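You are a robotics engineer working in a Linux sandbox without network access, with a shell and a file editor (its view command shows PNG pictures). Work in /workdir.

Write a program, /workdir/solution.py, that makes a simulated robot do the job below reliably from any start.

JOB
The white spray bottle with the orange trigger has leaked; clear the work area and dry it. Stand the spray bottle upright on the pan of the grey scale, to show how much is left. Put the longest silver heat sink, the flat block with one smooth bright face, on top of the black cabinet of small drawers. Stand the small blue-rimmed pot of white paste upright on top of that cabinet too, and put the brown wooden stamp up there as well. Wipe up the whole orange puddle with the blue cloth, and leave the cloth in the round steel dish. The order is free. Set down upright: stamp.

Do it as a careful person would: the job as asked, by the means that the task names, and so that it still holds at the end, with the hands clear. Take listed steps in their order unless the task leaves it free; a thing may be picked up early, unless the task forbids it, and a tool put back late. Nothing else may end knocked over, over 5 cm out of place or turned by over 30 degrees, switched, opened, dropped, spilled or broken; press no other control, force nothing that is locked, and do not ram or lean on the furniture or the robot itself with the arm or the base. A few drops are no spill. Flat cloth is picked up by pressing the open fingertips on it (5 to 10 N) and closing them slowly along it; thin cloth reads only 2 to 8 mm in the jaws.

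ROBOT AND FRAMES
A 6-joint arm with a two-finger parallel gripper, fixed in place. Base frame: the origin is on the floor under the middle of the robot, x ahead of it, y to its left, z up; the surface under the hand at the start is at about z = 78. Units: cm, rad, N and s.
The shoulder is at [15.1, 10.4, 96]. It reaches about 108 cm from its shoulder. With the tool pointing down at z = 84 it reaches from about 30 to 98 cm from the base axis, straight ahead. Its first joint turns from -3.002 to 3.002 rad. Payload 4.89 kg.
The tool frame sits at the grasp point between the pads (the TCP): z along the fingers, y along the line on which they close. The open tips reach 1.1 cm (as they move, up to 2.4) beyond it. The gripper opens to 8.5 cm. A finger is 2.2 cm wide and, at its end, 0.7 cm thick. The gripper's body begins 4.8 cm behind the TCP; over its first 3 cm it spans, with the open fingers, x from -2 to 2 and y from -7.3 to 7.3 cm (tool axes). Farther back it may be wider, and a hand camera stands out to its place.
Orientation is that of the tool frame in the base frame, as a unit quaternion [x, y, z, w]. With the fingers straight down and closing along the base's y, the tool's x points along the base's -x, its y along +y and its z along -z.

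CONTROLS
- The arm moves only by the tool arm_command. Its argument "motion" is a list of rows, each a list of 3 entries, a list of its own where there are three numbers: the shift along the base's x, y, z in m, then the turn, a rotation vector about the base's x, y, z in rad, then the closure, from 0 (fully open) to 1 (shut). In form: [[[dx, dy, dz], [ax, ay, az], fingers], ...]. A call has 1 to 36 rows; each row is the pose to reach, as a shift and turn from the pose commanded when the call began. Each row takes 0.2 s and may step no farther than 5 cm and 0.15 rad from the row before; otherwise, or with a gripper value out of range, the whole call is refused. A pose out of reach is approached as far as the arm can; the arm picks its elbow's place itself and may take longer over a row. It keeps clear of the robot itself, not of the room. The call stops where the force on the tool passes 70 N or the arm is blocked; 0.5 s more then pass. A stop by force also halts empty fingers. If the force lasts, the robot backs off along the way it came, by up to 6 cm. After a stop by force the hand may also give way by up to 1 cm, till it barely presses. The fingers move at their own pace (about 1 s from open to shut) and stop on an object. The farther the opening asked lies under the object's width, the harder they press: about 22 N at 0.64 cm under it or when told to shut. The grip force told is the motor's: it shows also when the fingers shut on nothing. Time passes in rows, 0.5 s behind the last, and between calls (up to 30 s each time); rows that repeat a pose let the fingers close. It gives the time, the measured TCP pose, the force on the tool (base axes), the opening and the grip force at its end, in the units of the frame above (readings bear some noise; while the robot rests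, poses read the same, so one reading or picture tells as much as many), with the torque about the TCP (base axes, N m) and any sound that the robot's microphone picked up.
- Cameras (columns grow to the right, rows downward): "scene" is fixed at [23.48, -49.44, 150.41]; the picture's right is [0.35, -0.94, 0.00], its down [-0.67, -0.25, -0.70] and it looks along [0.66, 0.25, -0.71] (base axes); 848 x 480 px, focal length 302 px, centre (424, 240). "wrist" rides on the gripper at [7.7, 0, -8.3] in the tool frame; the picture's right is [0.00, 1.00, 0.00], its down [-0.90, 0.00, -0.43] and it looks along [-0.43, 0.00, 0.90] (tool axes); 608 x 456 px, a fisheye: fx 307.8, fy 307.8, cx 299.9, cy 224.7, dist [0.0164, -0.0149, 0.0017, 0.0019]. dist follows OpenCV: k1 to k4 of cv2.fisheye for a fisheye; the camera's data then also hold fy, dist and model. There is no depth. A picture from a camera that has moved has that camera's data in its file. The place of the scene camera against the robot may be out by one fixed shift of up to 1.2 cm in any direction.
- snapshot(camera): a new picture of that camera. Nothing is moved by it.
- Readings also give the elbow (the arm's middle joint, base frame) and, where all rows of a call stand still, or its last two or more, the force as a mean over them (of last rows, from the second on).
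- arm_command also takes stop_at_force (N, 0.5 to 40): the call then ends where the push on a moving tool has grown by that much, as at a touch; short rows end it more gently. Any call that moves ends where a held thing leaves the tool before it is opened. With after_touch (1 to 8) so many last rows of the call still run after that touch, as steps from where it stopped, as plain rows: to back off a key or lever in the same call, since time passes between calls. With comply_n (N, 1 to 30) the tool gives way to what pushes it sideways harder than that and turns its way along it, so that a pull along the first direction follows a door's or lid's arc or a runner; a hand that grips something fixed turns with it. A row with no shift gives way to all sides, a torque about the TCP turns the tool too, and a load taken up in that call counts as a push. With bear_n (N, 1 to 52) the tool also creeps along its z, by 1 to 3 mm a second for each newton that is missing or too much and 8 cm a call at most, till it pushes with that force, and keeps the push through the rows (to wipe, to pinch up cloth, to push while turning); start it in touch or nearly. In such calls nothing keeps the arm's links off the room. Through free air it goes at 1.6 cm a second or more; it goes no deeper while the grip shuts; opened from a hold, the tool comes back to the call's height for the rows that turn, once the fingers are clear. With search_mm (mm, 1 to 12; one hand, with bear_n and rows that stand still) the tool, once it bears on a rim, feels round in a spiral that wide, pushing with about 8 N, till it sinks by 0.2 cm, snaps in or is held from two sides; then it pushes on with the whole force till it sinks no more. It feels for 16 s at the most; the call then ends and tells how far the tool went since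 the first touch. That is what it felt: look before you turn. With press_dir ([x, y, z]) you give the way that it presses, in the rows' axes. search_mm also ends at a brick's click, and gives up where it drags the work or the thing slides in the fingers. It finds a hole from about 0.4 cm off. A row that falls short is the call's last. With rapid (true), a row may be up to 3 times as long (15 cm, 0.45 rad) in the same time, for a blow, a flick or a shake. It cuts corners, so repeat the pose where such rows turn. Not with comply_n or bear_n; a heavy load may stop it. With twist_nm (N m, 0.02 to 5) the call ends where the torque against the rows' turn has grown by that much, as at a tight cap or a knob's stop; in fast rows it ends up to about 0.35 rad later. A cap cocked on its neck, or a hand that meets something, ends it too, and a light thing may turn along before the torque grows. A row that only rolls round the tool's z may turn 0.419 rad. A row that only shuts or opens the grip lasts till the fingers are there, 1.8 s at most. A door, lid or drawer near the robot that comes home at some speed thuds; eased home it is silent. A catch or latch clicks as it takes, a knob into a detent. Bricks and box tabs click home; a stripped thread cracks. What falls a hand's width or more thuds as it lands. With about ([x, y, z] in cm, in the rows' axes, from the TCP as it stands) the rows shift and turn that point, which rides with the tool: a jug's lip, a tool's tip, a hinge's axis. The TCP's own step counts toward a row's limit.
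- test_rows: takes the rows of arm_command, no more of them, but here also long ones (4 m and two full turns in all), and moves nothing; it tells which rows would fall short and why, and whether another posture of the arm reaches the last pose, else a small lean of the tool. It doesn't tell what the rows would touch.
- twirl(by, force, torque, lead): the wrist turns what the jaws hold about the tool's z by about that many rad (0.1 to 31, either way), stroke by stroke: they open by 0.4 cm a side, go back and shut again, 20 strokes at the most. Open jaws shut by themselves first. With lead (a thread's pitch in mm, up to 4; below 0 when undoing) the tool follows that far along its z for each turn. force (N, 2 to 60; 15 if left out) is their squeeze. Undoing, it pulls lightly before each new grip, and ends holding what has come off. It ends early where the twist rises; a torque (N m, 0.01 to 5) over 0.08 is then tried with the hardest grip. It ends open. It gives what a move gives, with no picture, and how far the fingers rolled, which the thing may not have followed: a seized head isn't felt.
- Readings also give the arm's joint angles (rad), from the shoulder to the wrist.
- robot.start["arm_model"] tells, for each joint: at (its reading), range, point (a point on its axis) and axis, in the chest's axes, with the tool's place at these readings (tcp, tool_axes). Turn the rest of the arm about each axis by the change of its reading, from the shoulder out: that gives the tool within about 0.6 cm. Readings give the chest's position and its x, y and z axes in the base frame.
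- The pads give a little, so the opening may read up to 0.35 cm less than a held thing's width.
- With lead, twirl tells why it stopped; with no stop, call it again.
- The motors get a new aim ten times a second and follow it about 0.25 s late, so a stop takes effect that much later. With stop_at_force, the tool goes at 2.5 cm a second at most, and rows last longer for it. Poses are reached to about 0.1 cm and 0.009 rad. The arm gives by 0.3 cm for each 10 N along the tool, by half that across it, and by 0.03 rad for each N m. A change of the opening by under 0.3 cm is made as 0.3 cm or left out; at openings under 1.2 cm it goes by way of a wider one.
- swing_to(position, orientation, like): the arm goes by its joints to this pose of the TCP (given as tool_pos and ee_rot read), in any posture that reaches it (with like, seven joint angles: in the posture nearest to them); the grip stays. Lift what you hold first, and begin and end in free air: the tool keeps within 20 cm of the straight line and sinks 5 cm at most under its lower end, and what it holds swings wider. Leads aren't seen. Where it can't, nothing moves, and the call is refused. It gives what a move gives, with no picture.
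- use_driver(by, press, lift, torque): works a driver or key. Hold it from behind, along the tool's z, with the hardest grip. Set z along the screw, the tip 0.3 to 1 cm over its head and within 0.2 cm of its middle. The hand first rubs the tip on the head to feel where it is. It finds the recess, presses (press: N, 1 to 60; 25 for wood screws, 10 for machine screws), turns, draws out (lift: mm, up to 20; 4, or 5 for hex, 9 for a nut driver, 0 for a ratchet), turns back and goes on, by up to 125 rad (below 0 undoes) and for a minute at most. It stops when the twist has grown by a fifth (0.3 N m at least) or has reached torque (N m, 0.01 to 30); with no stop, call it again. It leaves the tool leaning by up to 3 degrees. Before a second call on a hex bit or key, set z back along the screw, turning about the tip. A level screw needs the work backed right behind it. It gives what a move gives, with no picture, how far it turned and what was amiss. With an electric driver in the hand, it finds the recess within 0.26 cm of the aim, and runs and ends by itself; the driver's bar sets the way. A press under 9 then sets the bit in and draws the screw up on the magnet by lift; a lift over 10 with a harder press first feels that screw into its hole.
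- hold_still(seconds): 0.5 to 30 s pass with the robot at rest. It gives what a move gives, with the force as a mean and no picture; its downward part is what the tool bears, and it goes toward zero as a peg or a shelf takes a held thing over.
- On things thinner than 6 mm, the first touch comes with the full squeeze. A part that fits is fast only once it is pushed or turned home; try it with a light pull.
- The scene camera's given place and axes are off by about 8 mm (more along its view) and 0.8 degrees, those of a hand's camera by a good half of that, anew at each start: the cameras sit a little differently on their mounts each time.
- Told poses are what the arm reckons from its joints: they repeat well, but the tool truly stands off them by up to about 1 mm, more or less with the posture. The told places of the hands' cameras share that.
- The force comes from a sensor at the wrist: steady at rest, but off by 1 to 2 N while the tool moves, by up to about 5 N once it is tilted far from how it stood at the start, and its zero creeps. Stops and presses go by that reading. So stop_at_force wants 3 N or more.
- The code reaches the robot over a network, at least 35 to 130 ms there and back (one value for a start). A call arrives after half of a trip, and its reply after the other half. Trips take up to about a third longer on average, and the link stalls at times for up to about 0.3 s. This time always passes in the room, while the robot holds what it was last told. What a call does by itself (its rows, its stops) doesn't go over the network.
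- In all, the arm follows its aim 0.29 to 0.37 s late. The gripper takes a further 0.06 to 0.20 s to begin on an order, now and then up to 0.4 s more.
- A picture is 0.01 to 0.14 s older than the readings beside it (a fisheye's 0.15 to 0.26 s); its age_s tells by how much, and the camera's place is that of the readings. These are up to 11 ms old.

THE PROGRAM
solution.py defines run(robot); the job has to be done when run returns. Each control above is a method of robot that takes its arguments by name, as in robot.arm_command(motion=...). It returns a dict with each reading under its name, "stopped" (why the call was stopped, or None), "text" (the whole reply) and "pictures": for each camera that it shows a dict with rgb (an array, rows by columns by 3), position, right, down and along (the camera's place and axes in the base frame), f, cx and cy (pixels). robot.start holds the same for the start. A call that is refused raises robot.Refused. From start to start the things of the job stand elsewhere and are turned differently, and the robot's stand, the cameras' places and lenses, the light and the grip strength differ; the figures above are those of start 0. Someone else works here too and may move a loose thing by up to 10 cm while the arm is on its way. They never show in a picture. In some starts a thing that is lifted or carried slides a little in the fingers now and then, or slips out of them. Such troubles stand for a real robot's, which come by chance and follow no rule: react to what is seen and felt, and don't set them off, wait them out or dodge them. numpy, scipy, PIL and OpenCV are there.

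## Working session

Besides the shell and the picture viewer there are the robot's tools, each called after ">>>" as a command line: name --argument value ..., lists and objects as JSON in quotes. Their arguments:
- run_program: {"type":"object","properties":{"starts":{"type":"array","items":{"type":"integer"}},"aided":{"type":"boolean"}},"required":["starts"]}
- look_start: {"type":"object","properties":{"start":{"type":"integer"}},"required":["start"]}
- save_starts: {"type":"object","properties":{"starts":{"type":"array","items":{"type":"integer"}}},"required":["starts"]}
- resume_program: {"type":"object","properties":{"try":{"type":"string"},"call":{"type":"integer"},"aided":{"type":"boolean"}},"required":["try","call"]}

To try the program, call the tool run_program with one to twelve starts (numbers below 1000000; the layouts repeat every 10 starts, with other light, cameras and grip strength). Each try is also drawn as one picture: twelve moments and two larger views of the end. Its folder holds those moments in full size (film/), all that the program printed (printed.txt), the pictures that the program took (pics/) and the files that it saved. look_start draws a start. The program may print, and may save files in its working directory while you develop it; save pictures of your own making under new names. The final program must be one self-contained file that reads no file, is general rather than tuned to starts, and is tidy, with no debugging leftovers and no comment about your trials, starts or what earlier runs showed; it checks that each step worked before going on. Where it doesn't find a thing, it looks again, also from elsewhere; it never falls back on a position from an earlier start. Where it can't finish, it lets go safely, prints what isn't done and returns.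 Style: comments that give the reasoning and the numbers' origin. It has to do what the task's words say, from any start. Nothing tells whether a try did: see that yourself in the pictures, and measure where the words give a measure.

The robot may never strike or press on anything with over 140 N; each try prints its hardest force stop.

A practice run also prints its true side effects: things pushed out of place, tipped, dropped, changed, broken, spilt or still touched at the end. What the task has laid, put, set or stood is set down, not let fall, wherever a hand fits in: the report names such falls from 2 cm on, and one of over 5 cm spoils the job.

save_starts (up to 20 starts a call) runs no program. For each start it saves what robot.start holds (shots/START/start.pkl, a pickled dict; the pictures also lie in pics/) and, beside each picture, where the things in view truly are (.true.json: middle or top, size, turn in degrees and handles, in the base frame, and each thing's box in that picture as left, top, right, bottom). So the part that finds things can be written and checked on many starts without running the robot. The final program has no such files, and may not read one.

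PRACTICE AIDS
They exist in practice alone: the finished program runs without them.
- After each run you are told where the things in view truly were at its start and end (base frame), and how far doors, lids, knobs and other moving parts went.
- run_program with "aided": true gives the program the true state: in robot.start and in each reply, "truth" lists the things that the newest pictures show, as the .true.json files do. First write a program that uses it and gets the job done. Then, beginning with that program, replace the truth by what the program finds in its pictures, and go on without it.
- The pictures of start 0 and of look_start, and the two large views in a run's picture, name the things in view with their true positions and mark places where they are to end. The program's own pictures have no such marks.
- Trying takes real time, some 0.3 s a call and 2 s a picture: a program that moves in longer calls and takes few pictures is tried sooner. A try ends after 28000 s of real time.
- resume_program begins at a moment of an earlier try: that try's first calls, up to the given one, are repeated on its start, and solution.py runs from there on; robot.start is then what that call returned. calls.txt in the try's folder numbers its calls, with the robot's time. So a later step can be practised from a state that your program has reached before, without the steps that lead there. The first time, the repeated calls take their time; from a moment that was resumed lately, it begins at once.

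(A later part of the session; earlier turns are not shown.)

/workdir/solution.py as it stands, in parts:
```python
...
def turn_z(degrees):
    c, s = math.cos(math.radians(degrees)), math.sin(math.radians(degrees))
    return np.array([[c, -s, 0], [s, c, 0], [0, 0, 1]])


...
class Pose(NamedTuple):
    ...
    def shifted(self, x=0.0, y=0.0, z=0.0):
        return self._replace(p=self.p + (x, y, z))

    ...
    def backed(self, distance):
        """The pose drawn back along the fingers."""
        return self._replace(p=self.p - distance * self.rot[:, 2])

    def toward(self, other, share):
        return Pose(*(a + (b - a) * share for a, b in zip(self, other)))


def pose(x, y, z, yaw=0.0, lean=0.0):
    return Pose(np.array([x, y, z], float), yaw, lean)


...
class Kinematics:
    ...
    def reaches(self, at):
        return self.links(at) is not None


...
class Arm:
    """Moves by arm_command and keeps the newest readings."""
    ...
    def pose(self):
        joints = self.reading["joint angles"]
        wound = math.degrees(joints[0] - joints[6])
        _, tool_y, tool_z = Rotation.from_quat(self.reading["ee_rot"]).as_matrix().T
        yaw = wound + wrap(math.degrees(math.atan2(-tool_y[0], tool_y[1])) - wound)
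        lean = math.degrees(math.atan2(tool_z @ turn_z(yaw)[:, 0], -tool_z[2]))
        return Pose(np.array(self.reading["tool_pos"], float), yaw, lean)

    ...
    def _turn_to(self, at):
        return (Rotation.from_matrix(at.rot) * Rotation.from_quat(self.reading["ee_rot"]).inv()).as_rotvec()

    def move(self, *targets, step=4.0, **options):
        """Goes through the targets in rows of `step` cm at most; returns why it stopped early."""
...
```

```bash
cd /workdir && cat src/vision.py
```

```text
# --------------------------------------------------------------------------------------
# Pictures
# --------------------------------------------------------------------------------------
def log_ratios(rgb):
    """log(R/G), log(B/G) and G. The ratios hardly change with light and shade."""
    red, green, blue = cv2.split(cv2.GaussianBlur(rgb.astype(np.float32), (0, 0), 0.8) + 2)
    return np.log(red / green), np.log(blue / green), green


class Camera:
    """What sets this run's wrist camera apart: its colour cast, its gain and its mounting error."""

    def __init__(self, picture):
        # The teal bench fills much of any view from above, so it serves as the grey card.
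        red, blue, green = log_ratios(picture["rgb"])
        teal = (red < -0.12) & (red > -0.36) & (blue > -0.09) & (blue < 0.17) & (green > 40)
        self.cast = np.median(red[teal]) - BENCH_RED, np.median(blue[teal]) - BENCH_BLUE
        self.level = np.median(green[teal])
        self.shift = np.zeros(3)
        self.turn = np.eye(3)

    def colours(self, rgb):
        """Masks of the colours that the job's things have."""
        red, blue, green = log_ratios(rgb)
        red, blue, level = red - self.cast[0], blue - self.cast[1], green / self.level
        warm = red - blue
        bench = (red < BENCH_RED / 2) & (blue < 0.16)       # halfway from grey to teal
        plain = (abs(red) < -BENCH_RED / 2) & (abs(blue) < 0.16)
        glaring = rgb[..., 0] > 240                         # there the red can't rise any further
        masks = {
            "bench": bench,                                 # also the green floor beyond its edge
            "teal": bench & (blue > -0.1) & (level > 0.5),  # the bench alone
            "other": ~bench,
            "blue": ~bench & (blue > 0.07) & (blue > -red) | (blue > 0.16) & (blue - red > 0.25),
            "cloth": (blue > 0.3) & (blue - red > 0.5),
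            "orange": (warm > 0.33) & (level > 0.25) & ((red > 0.1) | glaring & (red > -0.08)),
            "light": plain & (level > 1.25),
            "pale": ~bench & (blue < 0.3) & (warm < 0.33) & (level > 0.95),
            "grey": plain & (level > 0.95),
            "display": (blue < -0.06) & (red < -0.01) & (level > 1.3),
            "black": ~bench & (abs(blue) < 0.2) & (level < 0.85),
            "steel": ~bench & (blue < 0.16),
        }
        return {name: mask.view(np.uint8) for name, mask in masks.items()}


class View:
    """One wrist picture: where it was taken from, its colours and the part the hand leaves free."""

    def __init__(self, camera, picture, reading):
        self.camera = camera
        self.rgb = picture["rgb"]
        self.told_place = np.array(picture["position"], float)
        self.told_axes = np.array([picture["right"], picture["down"], picture["along"]], float).T
        self.focal = np.array([picture["f"], picture["fy"]])
        self.centre = np.array([picture["cx"], picture["cy"]])
        self.dist = np.array(picture["dist"])
        self.colour = camera.colours(self.rgb)
        self.free = self._free_of_hand(reading)

    @property
    def place(self):
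        return self.told_place + self.told_axes @ self.camera.shift

    @property
    def axes(self):
        return self.told_axes @ self.camera.turn

    def _stretch(self, angle):
        k1, k2, k3, k4 = self.dist
        square = angle * angle
        return 1 + square * (k1 + square * (k2 + square * (k3 + square * k4)))

    def project(self, points):
        local = (points - self.place) @ self.axes
        radius = np.hypot(local[..., 0], local[..., 1]) + 1e-9
        angle = np.minimum(np.arctan2(radius, local[..., 2]), 1.4)
        return local[..., :2] * (angle * self._stretch(angle) / radius)[..., None] * self.focal + self.centre

    def on_level(self, pixels, z):
        """Where the rays through these pixels meet the level plane at height z."""
        flat = (np.asarray(pixels, float) - self.centre) / self.focal
        radius = np.hypot(flat[..., 0], flat[..., 1]) + 1e-9
        angle = radius / self._stretch(radius / self._stretch(radius))
        rays = np.concatenate([flat * (np.sin(angle) / radius)[..., None], np.cos(angle)[..., None]], -1)
        rays = rays @ self.axes.T
        return self.place + rays * (z - self.place[2]) / rays[..., 2:]

    def sample(self, points, *images):
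        """The images' values at a grid of points; 0 outside the picture."""
        pixels = self.project(points).astype(np.float32)
        return [cv2.remap(image, pixels, None, cv2.INTER_LINEAR) for image in images]

    def hide(self, points, margin=8):
        """Takes the outline of these points, and `margin` pixels around it, out of the free part."""
        outline = cv2.convexHull(self.project(points).round().astype(np.int32))
        cv2.fillConvexPoly(self.free, outline, 0)
        cv2.polylines(self.free, [outline], True, 0, 2 * margin)

    def without(self, thing):
        """A copy in which this thing is hidden."""
        view = copy.copy(self)
        view.free = self.free.copy()
        view.hide(thing.points, 3)
        return view

    def _free_of_hand(self, reading):
        self.free = np.zeros(self.rgb.shape[:2], np.uint8)
        cv2.circle(self.free, tuple(self.centre.astype(int).tolist()), 318, 1, -1)   # the lens's circle
        half, tip = reading["finger_gap"] / 2, tip_reach(reading["finger_gap"])
        pieces = [box((-2, 2), (y, y + 2), (-6.5, -5.3)) for y in (-4, -2, 0, 2)]
        for s in (-1, 1):
            knuckle = box((-1.3, 1.3), (s * (half + 0.3), s * (0.6 * half + 3.9)), (tip - 5.2, tip - 4.0))
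            root = box((-1.6, 1.6), (s * 1.5, s * 6.8), (-7.5, -6.2))
            middle = (knuckle + root) / 2
            pieces += [box((-1.1, 1.1), (s * half, s * (half + 0.9)), (tip - 4.2, tip)),
                       joined(knuckle, middle), joined(middle, root)]
        tool = Rotation.from_quat(reading["ee_rot"]).as_matrix()
        for piece in pieces:
            self.hide(reading["tool_pos"] + piece @ tool.T)
        return self.free


class Grid:
    """A level raster; rows run along the base's x, columns along its y."""

    def __init__(self, outline, cell):
        """The raster spans the points of `outline`; `inside` marks the cells within their hull."""
        outline = np.asarray(outline, float)[:, :2]
        self.low, self.cell = outline.min(0), cell
        x, y = np.meshgrid(*(np.arange(a, b, cell) for a, b in zip(self.low, outline.max(0))), indexing="ij")
        self.xy = np.dstack([x, y])
        self.inside = self.covered(outline)

    def covered(self, points, margin=0.0):
        """The cells under the points' hull, or within `margin` of it."""
        mask = np.zeros(self.xy.shape[:2], np.uint8)
        hull = cv2.convexHull(((points[:, 1::-1] - self.low[::-1]) / self.cell).round().astype(np.int32))
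        cv2.fillConvexPoly(mask, hull, 1)
        if margin:
            cv2.polylines(mask, [hull], True, 1, max(1, round(2 * margin / self.cell)))
        return mask > 0

    def read(self, mask, places):
        """The mask's values at these places (x, y); False off the raster."""
        return ndimage.map_coordinates(mask, ((np.atleast_2d(places) - self.low) / self.cell).T, order=0)

    def at(self, z):
        return np.dstack([self.xy, np.full(self.xy.shape[:2], z)])

    def share(self, views, colour, z):
        """For each cell at height z: the share of views that show the colour, and how many see it."""
        points, hits, seen = self.at(z), 0.0, 0.0
        for view in views:
            hit, free = view.sample(points, view.colour[colour], view.free)
            hits, seen = hits + hit * free, seen + free
        return (self.inside * hits / np.maximum(seen, 1)).astype(np.float32), seen


# --------------------------------------------------------------------------------------
# The things, as convex parts in cm: origin in the middle of the foot, z up
# --------------------------------------------------------------------------------------
def box(xs, ys, zs):
    return np.array([(x, y, z) for x in xs for y in ys for z in zs], float)


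def ring(radius, z, width=None):
    angle = np.linspace(0, 2 * np.pi, 20, endpoint=False)
    return np.column_stack([radius * np.cos(angle), (width or radius) * np.sin(angle), np.full(20, z)])


def slab(length, width, zs, corner=0.0):
    """A block, with enough points along its edges to follow the fisheye's bending."""
    xs = np.linspace(corner - length / 2, length / 2 - corner, 7)
    ys = np.linspace(corner - width / 2, width / 2 - corner, 7)
    return np.vstack([box(xs, (-width / 2, width / 2), zs), box((-length / 2, length / 2), ys, zs)])


def joined(*point_sets):
    return np.vstack(point_sets)


@dataclass(eq=False)
class Shape:
    name: str
    parts: list             # (colour or None, points), listed along the axis
    weights: dict           # how much each colour counts in a match
    mark: tuple             # (colour, point, radius): a patch that a search can start from
    least: float            # the lowest match that counts as found
    period: float = 360     # the turn after which it looks the same; 0 if it is round
    halo: float = 0.9       # the width of the border in which its colours must have ended
    axis: tuple = (0, 0, 1)


def block(length, width, height, colour, least):
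    """The heat sink, on one of its sides. Its flanks mirror whatever is near, so only its top has a colour."""
    return Shape("heat sink", [(None, slab(length, width, (0, height))), (colour, slab(length, width, (height,)))],
                 {colour: 1.0}, (colour, (0, 0, height), min(length, width) / 2), least, 180, halo=1.8)


# The nozzle points along -x.
BOTTLE = Shape("spray bottle", [
    (None, joined(ring(4.05, 0, 2.6), ring(4.05, 8, 2.6))),
    ("light", joined(ring(4.05, 8, 2.6), ring(4.0, 10, 2.6), ring(1.4, 15.2))),
    ("orange", joined(ring(1.65, 15.2), ring(1.65, 18.6))),
    ("orange", box((-4.6, -3.7), (-0.6, 0.6), (15.2, 19.4))),
    ("orange", box((-6.0, -4.5), (-0.75, 0.75), (20.3, 22.0))),
    ("light", np.array([(x, y, z) for y in (-1.2, 1.2) for x, z in
                        ((-4.4, 22.4), (2.3, 22.4), (3.9, 19.6), (3.9, 17.8), (-4.5, 19.6))]))],
    {"light": 0.55, "orange": 0.45}, ("light", (-1.0, 0, 22.0), 1.2), 0.6, halo=0.7)
SINK = block(11.1, 5.8, 2.8, "light", 0.75)
POT = Shape("paste pot", [
    ("blue", joined(ring(3.15, 0), ring(3.15, 0.6))),
    (None, joined(ring(3.1, 0.6), ring(3.1, 2.7))),
    ("blue", joined(ring(3.2, 2.7), ring(3.2, 3.4))),
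    ("light", ring(2.9, 3.4))],
    {"light": 0.5, "blue": 0.5}, ("light", (0, 0, 3.3), 2.8), 0.45, 0, halo=0.6)
STAMP = Shape("stamp", [
    ("orange", slab(2.6, 5.4, (0.3, 1.7))),
    ("orange", joined(ring(0.5, 1.7), ring(0.55, 3.8))),
    ("orange", joined(ring(0.55, 3.6), ring(1.25, 5.5), ring(1.15, 6.6)))],
    {"orange": 1.0}, ("orange", (0, 0, 1.5), 1.3), 0.62, 180, halo=1.5)
DISH = Shape("steel dish", [(None, joined(ring(4.8, 0), ring(6.6, 5))), ("other", ring(6.6, 5))],
             {"other": 1.0}, ("other", (0, 0, 5), 6.6), 0.68, 0, halo=1.5)
RIM = Shape(DISH.name, [(None, joined(ring(4.8, 0), ring(6.6, 5))), ("steel", ring(6.6, 5)), (None, ring(5.8, 5))],
            {"steel": 1.0}, DISH.mark, 0.12, 0, halo=1.5)     # what shows of the dish with the cloth in it
# The display and the tare button lie at the -x end, the pan takes up the rest.
SCALE = Shape("scale", [("grey", slab(21.5, 16.8, (1.8,), 1.2)),
                        ("display", box((-9.7, -7.3), (-3, 3), (1.8,)))],
              {"grey": 0.75, "display": 0.25}, ("grey", (0, 0, 1.8), 8.4), 0.6, halo=1.5)
# The drawers face -x. They are grey, the frame between them and the top are black.
CABINET = Shape("cabinet", [("other", slab(14.8, 38.8, (0, 10, 20, 30))), ("black", slab(14.8, 38.8, (30,)))],
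                {"other": 0.3, "black": 0.7}, ("black", (0, 0, 30), 7.4), 0.6, 180, halo=2.0)


def fallen(shape, roll, tilt, middle, mark, least):
    """The shape rolled about its axis, then tilted toward +x until it lies.

    Its origin is then under the point `middle` cm up its axis. mark is (colour, x, radius).
    """
    rot = turn_y(tilt) @ turn_z(roll)
    parts = [(colour, (points - (0, 0, middle)) @ rot.T) for colour, points in shape.parts]
    height = -min(points[:, 2].min() for _, points in parts)
    return Shape(shape.name, [(colour, points + (0, 0, height)) for colour, points in parts], shape.weights,
                 (mark[0], (mark[1], 0, height), mark[2]), least, halo=shape.halo, axis=(1, 0, 0))


# How things can lie after a fall. Then the bottle's label shows, and the pot's white wall.
BOTTLE_LEFT, BOTTLE_RIGHT = (fallen(replace(BOTTLE, parts=[("light", BOTTLE.parts[0][1])] + BOTTLE.parts[1:]),
                                    roll, 90, 11, ("orange", 6, 1.8), 0.48) for roll in (-90, 90))
STAMP_FLAT, STAMP_ON_EDGE = (fallen(STAMP, roll, tilt, 3, ("orange", 0, 1.3), 0.58)
                             for roll, tilt in ((0, 90), (90, 106)))
POT_ON_SIDE = fallen(replace(POT, weights={"pale": 0.5, "cloth": 0.5}, halo=1.2, parts=[
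    ("cloth", joined(ring(3.15, 0), ring(3.15, 0.6))),
    ("pale", joined(ring(3.1, 0.6), ring(3.1, 2.6))),
    ("cloth", joined(ring(3.2, 2.6), ring(3.2, 3.4))),
    ("pale", ring(2.7, 3.3))]), 0, 90, 1.7, ("other", 0, 2.2), 0.5)
POT_UPSIDE_DOWN = Shape(POT.name, [(None, joined(ring(3.2, 0), ring(3.2, 2.8))), ("cloth", ring(3.15, 3.4))],
                        {"cloth": 1.0}, ("cloth", (0, 0, 3.4), 3.1), 0.7, 0, halo=2.0)
SINK_ON_SIDE = block(11.1, 2.8, 5.8, "light", 0.7)
SINK_ON_END = replace(block(2.8, 5.8, 11.1, "steel", 0.6), period=360)      # with its face toward +x
SINK_UPSIDE_DOWN = block(11.1, 5.8, 2.8, "steel", 0.7)
FALLEN = (BOTTLE_LEFT, BOTTLE_RIGHT, STAMP_FLAT, STAMP_ON_EDGE, POT_ON_SIDE, POT_UPSIDE_DOWN,
          SINK_ON_SIDE, SINK_ON_END, SINK_UPSIDE_DOWN)


class Thing(NamedTuple):
    """A shape at a place, turned by yaw, and how well that matched the pictures (0 to 1)."""
    shape: Shape
    p: np.ndarray
    yaw: float = 0.0
    score: float = 0.0

    def world(self, points):
        return self.p + np.asarray(points, float) @ turn_z(self.yaw).T

    @property
    def points(self):
        return self.world(np.vstack([points for _, points in self.shape.parts]))

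    @property
    def merit(self):
        """How far the match lies above the lowest that counts (0) toward a perfect one (1)."""
        # Up on the cabinet the white wall gets into the border of what stands there.
        least = self.shape.least * (0.7 if self.p[2] > BENCH_Z + 10 and self.shape not in FALLEN else 1)
        return (self.score - least) / (1 - least)

    @property
    def top(self):
        return self.points[:, 2].max()


def match(thing, view):
    """The overlap of the thing's drawn colours with the picture's, and how much of it shows."""
    shape = thing.shape
    pixels = view.project(thing.points)
    halo = max(2, round(shape.halo * view.focal[0] / np.linalg.norm(thing.p - view.place)))
    low = np.maximum(pixels.min(0) - halo - 1, 0).astype(int)
    high = np.minimum(pixels.max(0) + halo + 2, view.free.shape[::-1]).astype(int)
    if (high - low < 3).any():
        return 0.0, 0.0
    window = np.s_[low[1]:high[1], low[0]:high[0]]
    free = view.free[window]
    labels, near = np.zeros_like(free), np.zeros_like(free)
    colours = list(shape.weights)
    ends = np.cumsum([len(points) for _, points in shape.parts])
    parts = list(zip(shape.parts, np.split(((pixels - low) * 16).round().astype(np.int32), ends[:-1])))
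    if (view.place - thing.p) @ turn_z(thing.yaw) @ shape.axis < 0:
        parts.reverse()     # the nearer parts are drawn over the farther ones
    for (colour, _), corners in parts:
        outline = cv2.convexHull(corners)
        cv2.fillConvexPoly(labels, outline, colours.index(colour) + 1 if colour else 255, shift=4)
        cv2.polylines(near, [outline], True, 1, 2 * halo, shift=4)
    border = near & free & (labels == 0)
    score = 1.0
    for index, colour in enumerate(colours):
        drawn, shown = free & (labels == index + 1), view.colour[colour][window]
        union = cv2.countNonZero(drawn) + cv2.countNonZero(border & shown)
        # A product, so that each colour has to be there; a colour out of sight counts half.
        overlap = (cv2.countNonZero(drawn & shown) + 1) / (union + 2)
        score *= (0.03 + 0.97 * overlap) ** shape.weights[colour]
    spots = pixels.round().astype(int)
    inside = ((spots >= 0) & (spots < view.free.shape[::-1])).all(1)
    return score, view.free[spots[inside, 1], spots[inside, 0]].sum() / len(spots)


def best_views(thing, views, count):
    """The views that show the thing whole and large."""
    shows = [match(thing, view)[1] for view in views]
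    rank = [-s ** 3 / np.linalg.norm(thing.p - view.place) for s, view in zip(shows, views)]
    return [views[k] for k in np.argsort(rank)[:count] if shows[k] > 0.45]


def scored(thing, views):
    return thing._replace(score=float(np.mean([match(thing, view)[0] for view in views] or [0])))


def best_of(things):
    return max(things, key=lambda thing: thing.score)


def refine(thing, views, step=1.0, finest=0.05):
    """Slides and turns the thing on its support, in ever finer steps, to its best match."""
    size = np.linalg.norm(thing.points[:, :2] - thing.p[:2], axis=1).max()
    moves = [(1, 0, 0), (-1, 0, 0), (0, 1, 0), (0, -1, 0)]
    if thing.shape.period:
        moves += [(0, 0, 1), (0, 0, -1)]
    thing = scored(thing, views)
    while step >= finest:
        before = thing.score
        for along, across, turn in moves:
            trial = scored(thing._replace(p=thing.world((along * step, across * step, 0)),
                                          yaw=thing.yaw + math.degrees(turn * step / size)), views)
            if trial.score > thing.score:
                thing = trial
        if thing.score < before + 1e-4:
            step /= 2
    return thing


def settled(thing, views):
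    """The best match close to the thing's expected place."""
    return refine(thing, best_views(thing, views, 4), 0.6)


def fins_agree(sink, views):
    """Whether the sink's fins are where its shape has them. From afar they are as bright as its face."""
    votes = []
    for view in best_views(sink, views, 3):
        image = cv2.GaussianBlur(np.log(view.rgb.sum(2, dtype=np.float32) + 6), (0, 0), 0.6)
        x, y = np.meshgrid(np.linspace(-1.4, 1.4, 14), np.linspace(-1.2, 1.2, 9))
        top = sink.world(np.dstack([x, y, np.full(x.shape, sink.top - sink.p[2])]))
        if sink.shape is SINK_ON_END:       # the solid plate behind the face is the brightest strip of its end
            votes.append(x[0, view.sample(top, image)[0].mean(0).argmax()] > 0)
        else:                               # the camera's grain makes a contrast of 0.006, the fins of 0.02 and more
            contrast = cv2.blur(abs(image - cv2.GaussianBlur(image, (0, 0), 2)), (5, 5))
            votes.append((np.median(view.sample(top, contrast)) > 0.012) == (sink.shape is SINK_UPSIDE_DOWN))
    return np.mean(votes) >= 0.5


def search(shape, views, grid, support):
    """The few best matches for the shape, standing at the height `support` anywhere on the grid."""
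    colour, mark, radius = shape.mark
    share, seen = grid.share(views, colour, support + mark[2])
    share *= seen >= min(2, len(views))
    sigma = 0.6 * radius / grid.cell
    blob = cv2.GaussianBlur(share ** 2, (0, 0), sigma) - 0.7 * cv2.GaussianBlur(share ** 2, (0, 0), 2.5 * sigma)
    peaks = np.argwhere((blob == ndimage.maximum_filter(blob, int(3 * sigma) | 1)) & (blob > 0.03))
    starts = []
    for row, column in sorted(peaks, key=lambda peak: -blob[tuple(peak)])[:16]:
        place = np.append(grid.xy[row, column], support)
        turns = [Thing(shape, place - turn_z(yaw) @ (mark[0], mark[1], 0), yaw)
                 for yaw in np.arange(0, shape.period or 1, 20) - shape.period / 2]
        seeing = best_views(turns[0], views, 4)
        turned = best_of(scored(thing, seeing) for thing in turns)
        starts.append(refine(turned, seeing, max(1.0, radius / 3), max(0.5, radius / 6)))
    starts = sorted(starts, key=lambda thing: -thing.score)[:4]
    if shape.period == 360:         # the other way round it matches almost as well
        starts += [thing._replace(yaw=thing.yaw + 180) for thing in starts[:2]]
    found = [refine(thing, best_views(thing, views, 4)) for thing in starts]
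    return [thing for thing in found if grid.read(grid.inside, thing.p[:2])[0]]


def widened(outline, margin):
    return joined(*(outline + shift[:2] for shift in ring(margin, 0)))


def largest_patch(mask):
    labels, count = ndimage.label(mask)
    return labels == 1 + np.argmax(np.bincount(labels.ravel(), minlength=count + 2)[1:])
```

```bash
cd /workdir && cat src/calib.py src/cloth.py; cat rp.py ed.py; ls runs/021_start49; grep -n "" runs/021_start49/log.txt | sed -n '60,130p' | cut -c1-260
```

```text
def bench_texture(view, grid):
    """The bare bench's mottle as seen from above, freed of light and shade; 0 elsewhere."""
    bare = cv2.morphologyEx(view.colour["bench"], cv2.MORPH_CLOSE, np.ones((5, 5), np.uint8))
    bare = cv2.erode(bare & view.free, np.ones((7, 7), np.uint8))
    image, bare = view.sample(grid.at(BENCH_Z), np.log(view.rgb.sum(2, dtype=np.float32) + 6), bare)
    bare = bare.astype(np.float32)

    def blurred(sigma):
        return cv2.GaussianBlur(image * bare, (0, 0), sigma) / (cv2.GaussianBlur(bare, (0, 0), sigma) + 1e-6)

    mottle = blurred(0.9) - blurred(3.5)
    bare[ndimage.maximum_filter(abs(mottle) * bare, 5) > 0.12] = 0      # edges, not mottle
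    return np.clip(mottle, -0.04, 0.04) * bare, bare


def calibrate(camera, views, grid):
    """Finds the camera's mounting error: the one that makes all views agree on the bench's mottle.

    Returns the number of patches that agree.
    """
    half, reach = round(4.5 / grid.cell), round(2.6 / grid.cell)       # 9 cm patches, sought within 2.6 cm
    textures = [bench_texture(view, grid) for view in views]
    pairs = []
    for (a, (mottle_a, bare_a)), (b, (mottle_b, bare_b)) in itertools.combinations(zip(views, textures), 2):
        both = cv2.blur(bare_a * bare_b, (2 * half + 1,) * 2)
        places = []
        for row, column in itertools.product(*(range(half + reach, n - half - reach, half) for n in both.shape)):
            if both[row, column] < 0.65:
                continue
            patch = mottle_a[row - half:row + half + 1, column - half:column + half + 1]
            around = mottle_b[row - half - reach:row + half + reach + 1,
                              column - half - reach:column + half + reach + 1]
            fit = cv2.matchTemplate(around, patch, cv2.TM_CCORR_NORMED)
            i, j = np.unravel_index(fit.argmax(), fit.shape)
            if fit[i, j] > 0.35 and 0 < min(i, j) and max(i, j) < 2 * reach:
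                peak = [(line[0] - line[2]) / (2 * (line[0] + line[2] - 2 * line[1]))      # parabola's top
                        for line in (fit[i - 1:i + 2, j], fit[i, j - 1:j + 2])]
                here = grid.xy[row, column]
                places.append([[*here, BENCH_Z], [*(here + (np.add((i, j), peak) - reach) * grid.cell), BENCH_Z]])
        if places:
            places = np.array(places)
            pairs.append((a, a.project(places[:, 0]), b, b.project(places[:, 1])))

    def misfit(error):
        camera.shift, camera.turn = error[:3], Rotation.from_rotvec(np.radians(error[3:])).as_matrix()
        apart = [(a.on_level(in_a, BENCH_Z) - b.on_level(in_b, BENCH_Z))[:, :2].ravel() for a, in_a, b, in_b in pairs]
        return np.concatenate(apart + [0.1 * error])        # the error is known to be small

    error = np.zeros(6)
    for scale in (0.5, 0.1):
        error = least_squares(misfit, error, loss="cauchy", f_scale=scale).x
    return int((np.hypot(*misfit(error)[:-6].reshape(-1, 2).T) < 0.25).sum())


# --------------------------------------------------------------------------------------
# The cloth and the puddle
# --------------------------------------------------------------------------------------
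CLOTH_HIGH = BENCH_Z + 32       # held by its middle, the 32 cm cloth hangs 23 cm at most
WAD_SPREAD = 13.0               # cloth that lies within this radius hangs short enough for the dish
# Balls round the held wad, in the tool's axes: its corners hang under the camera, its fold sticks out opposite.
WAD = np.array([(6, 0, 9, 5), (-6, 0, 4, 4)], float)
# The corners touch down first and stay, as the hand draws on and sinks; then it doubles back over them.
FOLD = ((-9, 0, 26), (-9, 0, 20), (-1, 0, 10), (8, 0, 7), (8, 0, 11), (2, 0, 11), (-2, 0, 7))
# The wad hangs wider than the dish. Circling on the way down draws each corner over the rim in turn.
STOW = [(5 * math.cos(2 * math.pi * turn) - 1, 5 * math.sin(2 * math.pi * turn), 22 - 2.5 * turn)
        for turn in np.linspace(0, 4, 33)] + [(-1.5, 0, 9)]
WIPES = 5


class Wiper:
    """Folds the cloth into a wad, wipes up the puddle with it and leaves it in the dish.

    Spread out, or merely hanging from its middle, the cloth is too large for the 13 cm dish.
    """
    task = "the puddle wiped up and the cloth in the dish"

    def __init__(self, scene):
        self.scene, self.arm = scene, scene.arm
        # Cloth can hang over the bench's edge, so it is sought 6 cm beyond.
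        self.grid = Grid(widened(scene.bench, 6), 0.25)
        cloth = self.cloth_places(scene.views, BENCH_Z)
        self.place = middle_of(cloth if len(cloth) else scene.bench)        # where the cloth was last
        self.wipes = 0
        self.stowings = 0

    def run(self):
        """Returns whether anything had to be done."""
        arm, scene = self.arm, self.scene
        if DISH.name not in scene.things:
            scene.find(DISH)
        # Where the bottle stood there may be more of the puddle than the first pictures showed.
        views = [scene.look(at) for at in SECOND_SURVEY] if scene.spill is None else scene.look_at(scene.spill)
        scene.puddle = joined(scene.puddle, scene.wet_places(views))
        last = None
        for attempt in range(TRIES + 1):
            cloth, views = self.find_cloth()
            wet = len(scene.puddle) and self.wipes < WIPES
            if not wet and self.in_dish(views):
                break
            if attempt == TRIES:
                raise Failed(f"{TRIES} attempts didn't get the cloth into the dish")
            spread = np.percentile(np.linalg.norm(cloth - self.place[:2], axis=1), 99)
            P('  cloth', self.place.round(1), cloth.mean(0).round(1), 'area', len(cloth) / 16, 'spread', round(spread, 1), 'wet', len(scene.puddle) / 16, last)
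            try:
                self.pinch(cloth)
                if last == "stowed" or last != "folded" and spread > WAD_SPREAD:
                    self.place, last = self.fold(), "folded"
                else:
                    self.dry()
                    self.place, last = self.stow(), "stowed"
            except Lost:
                arm.set_gap(FULL_GAP)
                self.place, last = arm.pose.at_height(BENCH_Z).p, None
        if last == "stowed":
            self.tamp()
        if len(scene.puddle) or not self.wipes:
            raise Failed("orange is left on the bench" if self.wipes else "the puddle can't be found")
        return attempt > 0

    def cloth_places(self, views, z):
        """The places (x, y) at the height z that the cloth covers from all sides."""
        share, seen = self.grid.share(views, "cloth", z)
        blue = ndimage.binary_opening((share > 0.6) & (seen >= 2), iterations=2)
        patch = ndimage.binary_fill_holes(largest_patch(blue))
        return self.grid.xy[patch & (patch.sum() * self.grid.cell ** 2 > 50)]   # the tightest wad covers twice that

    def find_cloth(self):
        """The cloth's places and the views that show it: looks where it was last, then over the whole bench."""
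        for poses in ((), SURVEY[:6], SECOND_SURVEY):
            if poses:
                cloth = self.cloth_places([self.scene.look(at) for at in poses], BENCH_Z + 2)
                if not len(cloth):
                    continue
                self.place = middle_of(cloth)
            views = self.scene.look_at(self.place)
            cloth = self.cloth_places(views, BENCH_Z + 2)
            # Farther off than someone would move it, a part of it may be out of the pictures.
            if len(cloth) and level_distance(middle_of(cloth), self.place) < 12:
                self.place = middle_of(cloth)
                return cloth, views
        raise Failed("the cloth can't be found")

    def in_dish(self, views):
        """Whether the dish's rim is seen round the cloth, with no more than a corner sticking out."""
        dish = self.scene.things[DISH.name]
        rim = settled(dish._replace(shape=RIM), views)
        cloth = self.cloth_places(views, BENCH_Z + 5)
        outside = (np.linalg.norm(cloth - rim.p[:2], axis=1) > 7.5).sum() * self.grid.cell ** 2
        P('  in_dish rim', round(rim.score, 2), (rim.p - dish.p).round(1), 'area', len(cloth) / 16, 'outside', outside)
        if rim.merit < 0:       # someone has moved the dish
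            self.scene.seek(DISH, views)
            return False
        self.scene.things[DISH.name] = dish._replace(p=rim.p)
        # A corner covers about 25 square cm. Each further stowing is a risk, so it is given more leeway.
        return len(cloth) and outside < min(15 + 15 * self.stowings, 60)

    def pinch(self, cloth):
        """Presses the open fingertips on the cloth's middle, shuts them slowly along it and lifts it."""
        arm, dish = self.arm, self.scene.things[DISH.name]
        if level_distance(self.place, dish.p) < 5:
            at, gap = Pose(dish.p), 6.0         # the dish's floor is 9.6 cm wide
        else:
            obstacles = Obstacles(self.scene)
            places = [self.place[:2], *cloth[::len(cloth) // 40]]
            poses = [pose(*place, BENCH_Z, yaw) for place in places for yaw in (0, 45, -45, -90)]
            at, gap = cheapest((obstacles.crowding([at.shifted(z=z) for z in (2.5, 8, 16)]) + abs(at.yaw) / 100
                                + level_distance(at.p, self.place) / 5, at) for at in poses), FULL_GAP
        arm.set_gap(gap)
        arm.travel(at.shifted(z=12), CLOTH_HIGH)
        if not (arm.move(at.shifted(z=6), step=1, stop_at_force=6) or arm.move(at, step=0.4, stop_at_force=6)):
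            raise Failed("the bench isn't felt under the cloth")
        arm.grip([arm.closure] * 3 + np.linspace(arm.closure, 1, 11)[1:].tolist() + [1.0] * 3, bear_n=8)
        arm.move(at.at_height(CLOTH_HIGH), step=3)
        if not arm.holding:
            raise Lost

    def fold(self):
        """Lays the hanging cloth down on open bench, gathered and doubled; returns the place."""
        arm = self.arm
        lane = Obstacles(self.scene).open_place(arm.pose.p, 15, shun=("orange",))
        path = [Pose(lane + offset) for offset in FOLD]
        arm.travel(path[0], CLOTH_HIGH)
        arm.move(*path[1:], step=2.5)
        arm.set_gap(FULL_GAP)
        return lane

    def poses_beside(self, place):
        """Poses 18 cm to either side of a place, from where the held cloth doesn't hide it; the freest first."""
        obstacles = Obstacles(self.scene)
        poses = [pose(place[0] + 6, place[1] + side, CLOTH_HIGH) for side in (18, -18)]
        costs = [obstacles.crowding([at], WAD) + level_distance(at.p, HUB) / 100 for at in poses]
        return [poses[k] for k in np.argsort(costs) if costs[k] < max(1.5, min(costs) + 0.1)]

    def dry(self):
        """Wipes, and looks from the sides, until no more of the puddle shows."""
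        scene = self.scene
        while len(scene.puddle) and self.wipes < WIPES:
            middle, radius = cv2.minEnclosingCircle(scene.puddle.astype(np.float32))
            self.wipe(middle, max(radius - 0.5, 1.5))
            self.wipes += 1
            scene.puddle = scene.wet_places([scene.look(at, CLOTH_HIGH) for at in self.poses_beside(middle)])
            P('  wet', len(scene.puddle) / 16, scene.puddle.mean(0) if len(scene.puddle) else '')

    def wipe(self, middle, radius):
        """One turn round the puddle's edge, then a spiral inward, so that nothing is smeared out."""
        arm = self.arm
        start = pose(middle[0] + radius, middle[1], BENCH_Z)
        arm.travel(start.shifted(z=16), CLOTH_HIGH)
        arm.move(start.shifted(z=8), step=2)
        arm.move(start, step=0.4, stop_at_force=5)
        turns = np.arange(0, 1 + radius / 2, 0.1)       # 2 cm from turn to turn: a fingertip's width
        radii, angles = np.minimum(radius, radius - 2 * (turns - 1)), 2 * np.pi * turns
        arm.move(*(pose(middle[0] + r * math.cos(a), middle[1] + r * math.sin(a), arm.pose.p[2])
                   for r, a in zip(radii, angles)), step=1.6, bear_n=8)
        arm.move(arm.pose.at_height(CLOTH_HIGH), step=3)

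    def stow(self):
        """Lowers the wad into the dish and lets go; returns the place."""
        arm, scene = self.arm, self.scene
        dish = scene.things[DISH.name]
        for at in self.poses_beside(dish.p) + [pose(dish.p[0] + 14, dish.p[1] + 28, HIGH), Pose(HUB, -45)]:
            views = [scene.look(at, CLOTH_HIGH)]
            seen = scene.confirm(dish, views) or scene.seek(DISH, views)
            if seen:
                break
        else:
            del scene.things[DISH.name]
            raise Failed("the dish can't be found")
        obstacles = Obstacles(scene, seen)
        paths = [[Pose(seen.p + turn_z(yaw) @ offset, yaw) for offset in STOW] for yaw in range(-90, 91, 30)]
        path = cheapest((obstacles.crowding(path[::3], WAD[1:]) + abs(path[0].yaw) / 200, path) for path in paths)
        arm.travel(path[0], CLOTH_HIGH)
        arm.move(*path[1:], step=3)
        arm.move(path[-1].at_height(BENCH_Z + 3.5), step=0.5, stop_at_force=10)
        arm.set_gap(6.0)
        arm.move(arm.pose.shifted(z=9), step=2)
        arm.set_gap(FULL_GAP)
        self.stowings += 1
        return seen.p

    def tamp(self):
        """Presses the wad down into the dish."""
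        arm, floor = self.arm, Pose(self.scene.things[DISH.name].p)
        arm.travel(floor.shifted(z=14), CLOTH_HIGH)
        arm.set_gap(3.0)
        arm.move(floor.shifted(z=3), step=0.5, stop_at_force=15)
        arm.move(floor.shifted(z=14), step=2)
        arm.set_gap(FULL_GAP)


def middle_of(places):
    """The point of the bench halfway between the extremes of these places (x, y)."""
    return np.append((places.min(0) + places.max(0)) / 2, BENCH_Z)


"""replay helpers: the scene as it stood at a line of log.txt"""
from dev import *
import re,ast,builtins
P=lambda *a:None
NM={v:k for k,v in globals().items() if isinstance(v,Shape)}
class Lazy:
    def __init__(s,d,L,cam):
        s.d,s.L,s.cam,s.c=d,L,cam,{}; s.T=[]; T={}
        for r in L['views']: T=dict(T,**{t['name']:t for t in r.get('truth',[])}); s.T.append(T)
    def __len__(s): return len(s.L['views'])
    def __getitem__(s,k):
        if isinstance(k,slice): return [s[i] for i in range(*k.indices(len(s)))]
        if k not in s.c:
            r=s.L['views'][k]; w=dict(r['pictures']['wrist'])
            if 'rgb' not in w: w['rgb']=cv2.imread(f'/workdir/runs/{s.d}/'+('views/' if s.d<'020' else 'w')+f'{k:03}.png')
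            v=View(s.cam,w,r['reading']); v.tag=r['tag']; v.T=s.T[k]; v.k=k; v.reading=r['reading']; s.c[k]=v
        return s.c[k]
def opened(d):
    f=f'/workdir/runs/{d}/meta.pkl'
    L=pickle.load(open(f if os.path.exists(f) else f.replace('meta','log'),'rb')); rb=Rb(); rb.start=L['start']; sc=Scene(Arm(rb)); V=Lazy(d,L,sc.camera); n=[0]
    def look(*a,**k):
        v=V[n[0]]; n[0]+=1; sc.views.append(v); return v
    sc.look=look; sc.look_at=lambda *a,**k:[look(),look()]; sc.survey(); sc.log=open(f'/workdir/runs/{d}/log.txt').read().split('\n'); sc.V=V; sc.things0=dict(sc.things)
    return sc,V
def upto(sc,view):
    """things as noted before that view was taken; views up to and with it"""
    for l in sc.log:
        m=re.match(r'#\d+ view (\d+)',l)
        if m and int(m[1])>=view: break
        m=re.match(r'  note (\S+) (\[.*\]) (\S+) (\S+)',l)
        if m and m[1] in globals(): sh=globals()[m[1]]; sc.things[sh.name]=Thing(sh,np.array(ast.literal_eval(m[2])),float(m[3]),float(m[4]))
    sc.views=sc.V[:9]+sc.V[max(9,view-7):view+1]
def after(sc,pat):
    """indices of the first view after each log line that holds pat"""
    out=[];on=False
    for l in sc.log:
        if pat in l: on=True
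        m=re.match(r'#\d+ view (\d+)',l)
        if m and on: out.append(int(m[1])); on=False
    return out
def crop(v,p,r=110,things=(),cls=False):
    im=classes(v) if cls else draw(v,things); c=v.project(np.array(p,float)).astype(int)
    im=cv2.copyMakeBorder(im,400,400,400,400,cv2.BORDER_CONSTANT); c=np.clip(c,-250,800)+400
    return im[c[1]-r:c[1]+r,c[0]-r:c[0]+r].copy()
def show(t): return f"{NM[t.shape]} {t.p.round(1).tolist()} y{t.yaw:.0f} s{t.score:.2f}"
def rep(f,a,b):
    s=open('src/'+f).read(); assert s.count(a)==1,(f,a,s.count(a)); open('src/'+f,'w').write(s.replace(a,b))
def span(f,a,b,new):
    s=open('src/'+f).read(); i=s.index(a); j=s.index(b,i) if b else len(s); open('src/'+f,'w').write(s[:i]+new+s[j:])
calls.txt
film
film.png
log.pkl
log.txt
pics
printed.txt
solution.py
w000.png
w001.png
w002.png
w003.png
w004.png
w005.png
w006.png
w007.png
w008.png
w009.png
w010.png
w011.png
w012.png
w013.png
w014.png
w015.png
w016.png
w017.png
w018.png
w019.png
w020.png
w021.png
w022.png
w023.png
w024.png
w025.png
w026.png
w027.png
w028.png
w029.png
w030.png
w031.png
w032.png
w033.png
w034.png
w035.png
w036.png
w037.png
w038.png
w039.png
w040.png
w041.png
w042.png
w043.png
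w044.png
w045.png
w046.png
w047.png
w048.png
w049.png
w050.png
w051.png
w052.png
w053.png
w054.png
w055.png
w056.png
w057.png
w058.png
w059.png
w060.png
w061.png
w062.png
w063.png
w064.png
w065.png
w066.png
w067.png
w068.png
w069.png
w070.png
w071.png
w072.png
w073.png
w074.png
w075.png
w076.png
w077.png
w078.png
w079.png
w080.png
w081.png
w082.png
w083.png
w084.png
w085.png
w086.png
w087.png
w088.png
w089.png
w090.png
w091.png
w092.png
w093.png
w094.png
w095.png
w096.png
w097.png
w098.png
w099.png
w100.png
w101.png
w102.png
w103.png
w104.png
w105.png
w106.png
w107.png
w108.png
w109.png
w110.png
w111.png
w112.png
w113.png
w114.png
w115.png
w116.png
w117.png
w118.png
w119.png
w120.png
w121.png
w122.png
w123.png
w124.png
w125.png
w126.png
w127.png
w128.png
w129.png
w130.png
w131.png
w132.png
w133.png
w134.png
w135.png
w136.png
w137.png
w138.png
w139.png
w140.png
w141.png
w142.png
w143.png
w144.png
w145.png
w146.png
w147.png
w148.png
w149.png
60:#63 view 18 look_over
61:#64 91s travel<look_over [62.0, -0.0, 123.0] Fz -0.2 gap 8.53  
62:#66 view 19 look_over
63:#67 94s travel<look_over [62.0, -28.0, 123.1] Fz -0.1 gap 8.53  
64:#69 view 20 look_over
65:#70 98s travel<look_over [62.0, -12.0, 126.1] Fz 0.0 gap 8.53  
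66:#72 view 21 look_over
67:#73 101s travel<look_over [62.0, 12.0, 126.0] Fz -0.5 gap 8.53  
68:#75 view 22 look_over
69:#76 107s travel<look_over [60.0, -0.0, 122.9] Fz 0.1 gap 8.53  
70:#78 view 23 look_over
71:  note BOTTLE_RIGHT [52.0, -36.2, 78.0] -86 0.55
72:#79 116s travel<look_at<find [42.9, -26.2, 123.0] Fz -0.1 gap 8.53  
73:#81 view 24 look_at<find
74:#82 119s travel<look_at<find [43.0, -46.2, 123.0] Fz 0.1 gap 8.53  
75:#84 view 25 look_at<find
76:  note BOTTLE_RIGHT [52.1, -34.6, 78.0] -87 0.7
77:#85 122s travel<look_at<find [43.0, -54.6, 123.0] Fz -0.1 gap 8.53  
78:#87 view 26 look_at<find
79:#88 126s travel<look_at<find [43.0, -14.6, 123.0] Fz 0.2 gap 8.53  
80:#90 view 27 look_at<find
81:  note BOTTLE_RIGHT [52.1, -34.6, 78.0] -87 0.63
82:#91 133s travel<pick<bring_up [52.1, -35.7, 123.1] Fz 0.4 gap 8.53  
83:#93 view 28 pick<bring_up
84:  confirm spray bottle 0.77 
85:  note BOTTLE_RIGHT [51.2, -35.4, 78.0] -92 0.77
86:#94 137s pick<bring_up [51.2, -36.3, 88.4] Fz 0.3 gap 8.53  
87:#96 view 29 pick<bring_up
88:  confirm spray bottle 0.71 
89:  note BOTTLE_RIGHT [51.1, -36.6, 78.0] -96 0.71
90:#97 142s pick<bring_up [51.6, -33.2, 80.6] Fz 2.2 gap 8.53  
91:#98 144s grip<pick<bring_up [51.6, -33.2, 80.6] Fz 3.2 gap 7.32  
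92:#99 146s pick<bring_up [51.2, -35.6, 85.4] Fz -5.6 gap 7.32  
93:#100 150s travel<bring_up [45.1, -14.0, 97.6] Fz -7.3 gap 6.91  
94:#101 154s set_down<bring_up [45.0, -13.6, 90.4] Fz -6.8 gap 6.91  
95:#102 158s set_down<bring_up [45.0, -13.6, 88.9] Fz -5.4 gap 6.91 STOP stopped in row 16: the force on the tool changed by as much as was asked; the commanded pose now lies on the r 
96:#103 159s set_gap<set_down<bring_up [45.0, -13.6, 89.0] Fz -0.4 gap 8.53  
97:#104 160s set_down<bring_up [45.0, -13.0, 89.3] Fz -2.5 gap 8.53  
98:#105 161s travel<look_at<find [45.0, -13.0, 89.4] Fz -2.1 gap 8.53  
99:#107 view 30 look_at<find
100:  TRUE bench cleaner bottle [50.7, -35.0, 83.2] -> [43.0, -11.6, 89.5] yaw 3.0 tilt 11 
101:  TRUE steel dish [45.9, -43.5, 80.8] -> [46.2, -44.8, 80.5] yaw 135.0 tilt 0 
102:#108 163s travel<look_at<find [45.0, -13.0, 89.4] Fz -2.1 gap 8.53  
103:#110 view 31 look_at<find
104:#111 165s travel<find [45.0, -13.0, 89.4] Fz -1.1 gap 8.53  
105:#113 view 32 find
106:#114 167s travel<find [45.0, -13.0, 89.4] Fz -1.0 gap 8.53  
107:#116 view 33 find
108:#117 169s travel<find [45.0, -13.0, 89.4] Fz -1.4 gap 8.53  
109:#119 view 34 find
110:#120 171s travel<find [45.0, -13.0, 89.4] Fz -0.9 gap 8.53  
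111:#122 view 35 find
112:#123 173s travel<find [45.0, -13.0, 89.4] Fz -0.7 gap 8.53  
113:#125 view 36 find
114:#126 175s travel<find [45.0, -13.0, 89.4] Fz -1.2 gap 8.53  
115:#128 view 37 find
116:#129 177s travel<find [45.0, -13.0, 89.4] Fz -1.0 gap 8.53  
117:#131 view 38 find
118:#132 179s travel<find [45.0, -13.0, 89.4] Fz -1.0 gap 8.53  
119:#134 view 39 find
120:#135 183s travel<find [45.0, -13.0, 89.4] Fz -1.3 gap 8.53  
121:#137 view 40 find
122:#138 185s travel<find [45.0, -13.0, 89.4] Fz -1.8 gap 8.53  
123:#140 view 41 find
124:#141 187s travel<find [45.0, -13.1, 89.4] Fz -2.2 gap 8.53  
125:#143 view 42 find
126:#144 189s travel<find [45.0, -13.1, 89.4] Fz -2.5 gap 8.53  
127:#146 view 43 find
128:#147 191s travel<find [45.0, -13.0, 89.4] Fz -2.7 gap 8.53  
129:#149 view 44 find
130:#150 193s travel<find [45.0, -13.0, 89.4] Fz -2.7 gap 8.53  
```

```bash
cd /workdir && sed -n '95,112p' runs/021_start49/calls.txt | cut -c1-300; cat > src/exp6.py <<'E'
def run(robot):
    arm = Arm(robot)
    print(robot.start['text']); print(arm.pose, arm.reading['joint angles'])
    at = arm.pose
    for name, to in (('backed', at.backed(9)), ('up', at.shifted(z=9)), ('back lvl', at._replace(p=at.p - 9 * turn_z(at.yaw)[:, 0])), ('lean', at._replace(lean=at.lean - 20))):
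        rows = [[((at.toward(to, s).p - at.p) / 100).tolist(), arm._turn_to(at.toward(to, s)).tolist(), 0.0] for s in (.2, .4, .6, .8, 1)]
        print(name, [arm.kinematics.reaches(at.toward(to, s)) for s in (0, .2, .4, .6, .8, 1)], robot.test_rows(motion=rows)['text'])
    print(arm.move(at.backed(9), step=2)); print(arm.reading['text']); print({k: v for k, v in arm.reading.items() if k not in ('pictures', 'text', 'truth')})
    print(arm.move(arm.pose.shifted(z=9), step=2)); print(arm.reading['text'])
    try:
        r = robot.swing_to(position=(arm.pose.p + (0, 0, 10)).tolist(), orientation=arm.reading['ee_rot']); print(r['text'])
    except robot.Refused as e: print('refused', e)
E
./build.sh exp6 && tail -5 solution.py; cat build.sh
```

```text
95 137.8 s hold_still
96 137.9 s snapshot
97 142.2 s arm_command
98 144.2 s arm_command
99 146.1 s arm_command
100 150.4 s arm_command
101 153.9 s arm_command
102 157.5 s arm_command
103 158.8 s arm_command
104 159.7 s arm_command
105 160.6 s arm_command
106 161.6 s hold_still
107 161.7 s snapshot
108 162.6 s arm_command
109 163.6 s hold_still
110 163.7 s snapshot
111 165.3 s arm_command
112 166.3 s hold_still
1482 solution.py
    print(arm.move(at.backed(9), step=2)); print(arm.reading['text']); print({k: v for k, v in arm.reading.items() if k not in ('pictures', 'text', 'truth')})
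    print(arm.move(arm.pose.shifted(z=9), step=2)); print(arm.reading['text'])
    try:
        r = robot.swing_to(position=(arm.pose.p + (0, 0, 10)).tolist(), orientation=arm.reading['ee_rot']); print(r['text'])
    except robot.Refused as e: print('refused', e)
#!/bin/bash
# usage: build.sh main_file [dev]
cd /workdir
if [ -n "$2" ]; then
cat src/head.py src/arm.py src/vision.py src/calib.py src/scene.py src/job.py src/cloth.py src/$1.py src/devwrap.py > solution.py
else
cat src/head.py src/arm.py src/vision.py src/calib.py src/scene.py src/job.py src/cloth.py src/$1.py | grep -v '^ *P(' > solution.py
fi
python3 -m py_compile solution.py && wc -l solution.py
```

>>> resume_program --try "021_start49" --call 103

```text
start 49: the program ran to its end; ended at 162 s after 7 calls; force stops 0; side effects: spray is still touched; picture: runs/022_start49/film.png
truly, at the start (base frame, cm): bench cleaner bottle middle [45.7, -16.0, 89.2], turned -21.0 degrees; parts scale pan top [71.8, -36.0, 79.8], turned -90.0 degrees; long heat sink middle [60.4, -15.0, 79.4], turned 34.0 degrees; small parts cabinet top top [94.0, 2.0, 108.0], turned -90.0 degrees; thermal paste pot middle [78.4, 8.1, 79.7], turned -148.0 degrees; rubber stamp middle [73.5, 34.5, 81.3], turned -90.0 degrees; microfibre cloth middle [48.1, 34.9, 78.3], its own corners [[31.6, 51.9, 78.3], [31.3, 19.5, 78.4], [63.6, 18.7, 78.3], [63.8, 51.0, 78.5]], 100% lying open; steel dish middle [45.8, -43.5, 80.5], turned 123.0 degrees; bench cleaner bottle trigger middle [42.8, -14.9, 96.0], turned to -0.0 degrees (shut 0.0, open 20.0)
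truly, at the end (base frame, cm): bench cleaner bottle middle [43.2, -12.2, 89.5], turned 3.0 degrees; parts scale pan top [71.8, -36.0, 79.8], turned -90.0 degrees; long heat sink middle [60.4, -15.0, 79.4], turned 34.0 degrees; small parts cabinet top top [94.0, 2.0, 108.0], turned -90.0 degrees; thermal paste pot middle [78.4, 8.1, 79.7], turned -148.0 degrees; rubber stamp middle [73.5, 34.5, 81.3], turned -90.0 degrees; microfibre cloth middle [48.1, 34.9, 78.3], its own corners [[31.6, 51.9, 78.3], [31.3, 19.5, 78.4], [63.6, 18.7, 78.3], [63.8, 51.0, 78.5]], 100% lying open; steel dish middle [46.2, -44.8, 80.5], turned 135.0 degrees; bench cleaner bottle trigger middle [40.5, -11.4, 96.4], turned to -0.0 degrees (shut 0.0, open 20.0); small heat sink middle [72.0, -17.0, 80.9], turned -90.0 degrees; small heat sink middle [72.5, -10.0, 80.9], turned -84.0 degrees; small heat sink middle [71.0, -3.5, 80.9], turned -98.0 degrees; parts scale tare button middle [61.4, -41.5, 79.9], slid to -0.0 (shut 0.0, open 0.2); small heat sink middle [79.0, -14.0, 80.9], turned -5.0 degrees; parts scale middle [70.0, -36.0, 78.9], turned -90.0 degrees; small heat sink middle [85.0, -21.5, 79.4], turned -78.0 degrees
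truly, parts that move: bench cleaner bottle trigger turns from 0 (shut) to 20 (open) degrees: -0 at the start, -0 to -0 on the way, -0 at the end; desk fan vanes turns from 0 (shut) to 180 (open) degrees: 0 at the start, 0 to 0 on the way, 0 at the end; top left small parts cabinet drawer slides from 0 (shut) to 125 (open) mm: 0 at the start, 0 to 0 on the way, 0 at the end; top second small parts cabinet drawer slides from 0 (shut) to 125 (open) mm: 0 at the start, 0 to 0 on the way, 0 at the end; second left small parts cabinet drawer slides from 0 (shut) to 125 (open) mm: 0 at the start, 0 to 0 on the way, 0 at the end; top third small parts cabinet drawer slides from 0 (shut) to 125 (open) mm: 0 at the start, 0 to 0 on the way, 0 at the end; top right small parts cabinet drawer slides from 0 (shut) to 125 (open) mm: 0 at the start, 0 to 0 on the way, 0 at the end; second third small parts cabinet drawer slides from 0 (shut) to 125 (open) mm: 0 at the start, 0 to 0 on the way, 0 at the end
rue, True, True, True, True, True] would fall short: row 1, 2, 3, 4, 5 (row 1: the arm would meet the robot's body; short by 1.0 cm and 0.0 rad; another posture of the arm reaches the last pose)
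lean [True, True, True, True, True, True] every row is in reach
None
time_s: 159.9
tool_pos: [45.0, -13.01, 89.25]
ee_rot: [0.611, 0.608, -0.359, 0.358]
force: [-0.7, -1.8, -2.1]
ft_torque: [-0.34, 0.02, -0.14]
finger_gap: 8.53
grasp_force: 0.0
joint angles: [-0.136, 0.363, 0.0, 2.447, 3.044, 2.618, 1.302]
elbow: [21.01, -1.4, 135.69]
out of reach, approached as far as the arm can: row 1 (row 1: the arm would meet the robot's body; short by 1.1 cm and 0.0 rad)
joints allow a turn about the tool's z of: [1.745, -0.175]
chest position: [-0.02, 0.01, 96.0]
chest axes: [[1.0, 0.0, 0.0001], [0.0, 1.0, 0.0], [-0.0001, 0.0, 1.0]]
{'stopped': None, 'time_s': 159.9, 'tool_pos': [45.0, -13.01, 89.25], 'ee_rot': [0.611, 0.608, -0.359, 0.358], 'force': [-0.7, -1.8, -2.1], 'ft_torque': [-0.34, 0.02, -0.14], 'finger_gap': 8.53, 'grasp_force': 0.0, 'joint angles': [-0.136, 0.363, 0.0, 2.447, 3.044, 2.618, 1.302], 'elbow': [21.01, -1.4, 135.69], 'out of reach, approached as far as the arm can': "row 1 (row 1: the arm would meet the robot's body; short by 1.1 cm and 0.0 rad)", "joints allow a turn about the tool's z of": [1.745, -0.175], 'chest position': [-0.02, 0.01, 96.0], 'chest axes': [[1.0, 0.0, 0.0001], [0.0, 1.0, 0.0], [-0.0001, 0.0, 1.0]]}
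None
time_s: 160.8
tool_pos: [44.99, -13.04, 89.45]
ee_rot: [0.611, 0.608, -0.36, 0.358]
force: [1.7, -2.6, -2.2]
ft_torque: [-0.2, 0.15, -0.17]
finger_gap: 8.53
grasp_force: 0.2
joint angles: [-0.136, 0.358, 0.0, 2.445, 3.035, 2.62, 1.304]
elbow: [20.8, -1.29, 135.81]
out of reach, approached as far as the arm can: row 1 (row 1: the arm would meet the robot's body; short by 1.6 cm and 0.0 rad)
joints allow a turn about the tool's z of: [1.745, -0.175]
chest position: [-0.01, 0.01, 96.0]
chest axes: [[1.0, 0.0, 0.0], [0.0, 1.0, 0.0], [0.0, 0.0, 1.0]]
time_s: 161.6
tool_pos: [45.13, -13.33, 89.51]
ee_rot: [0.609, 0.605, -0.374, 0.352]
force: [16.6, -16.5, 3.6]
ft_torque: [0.6, 1.38, -0.72]
finger_gap: 8.53
grasp_force: 0.0
joint angles: [-0.138, 0.36, 0.0, 2.428, 2.981, 2.641, 1.325]
elbow: [20.9, -1.39, 135.8]
chest position: [-0.02, 0.03, 96.0]
chest axes: [[1.0, 0.0, 0.0001], [0.0, 1.0, -0.0003], [-0.0001, 0.0003, 1.0]]
stops so far: 1
stopped: the arm was blocked (arm near the robot's body); the commanded pose is now the measured one
```

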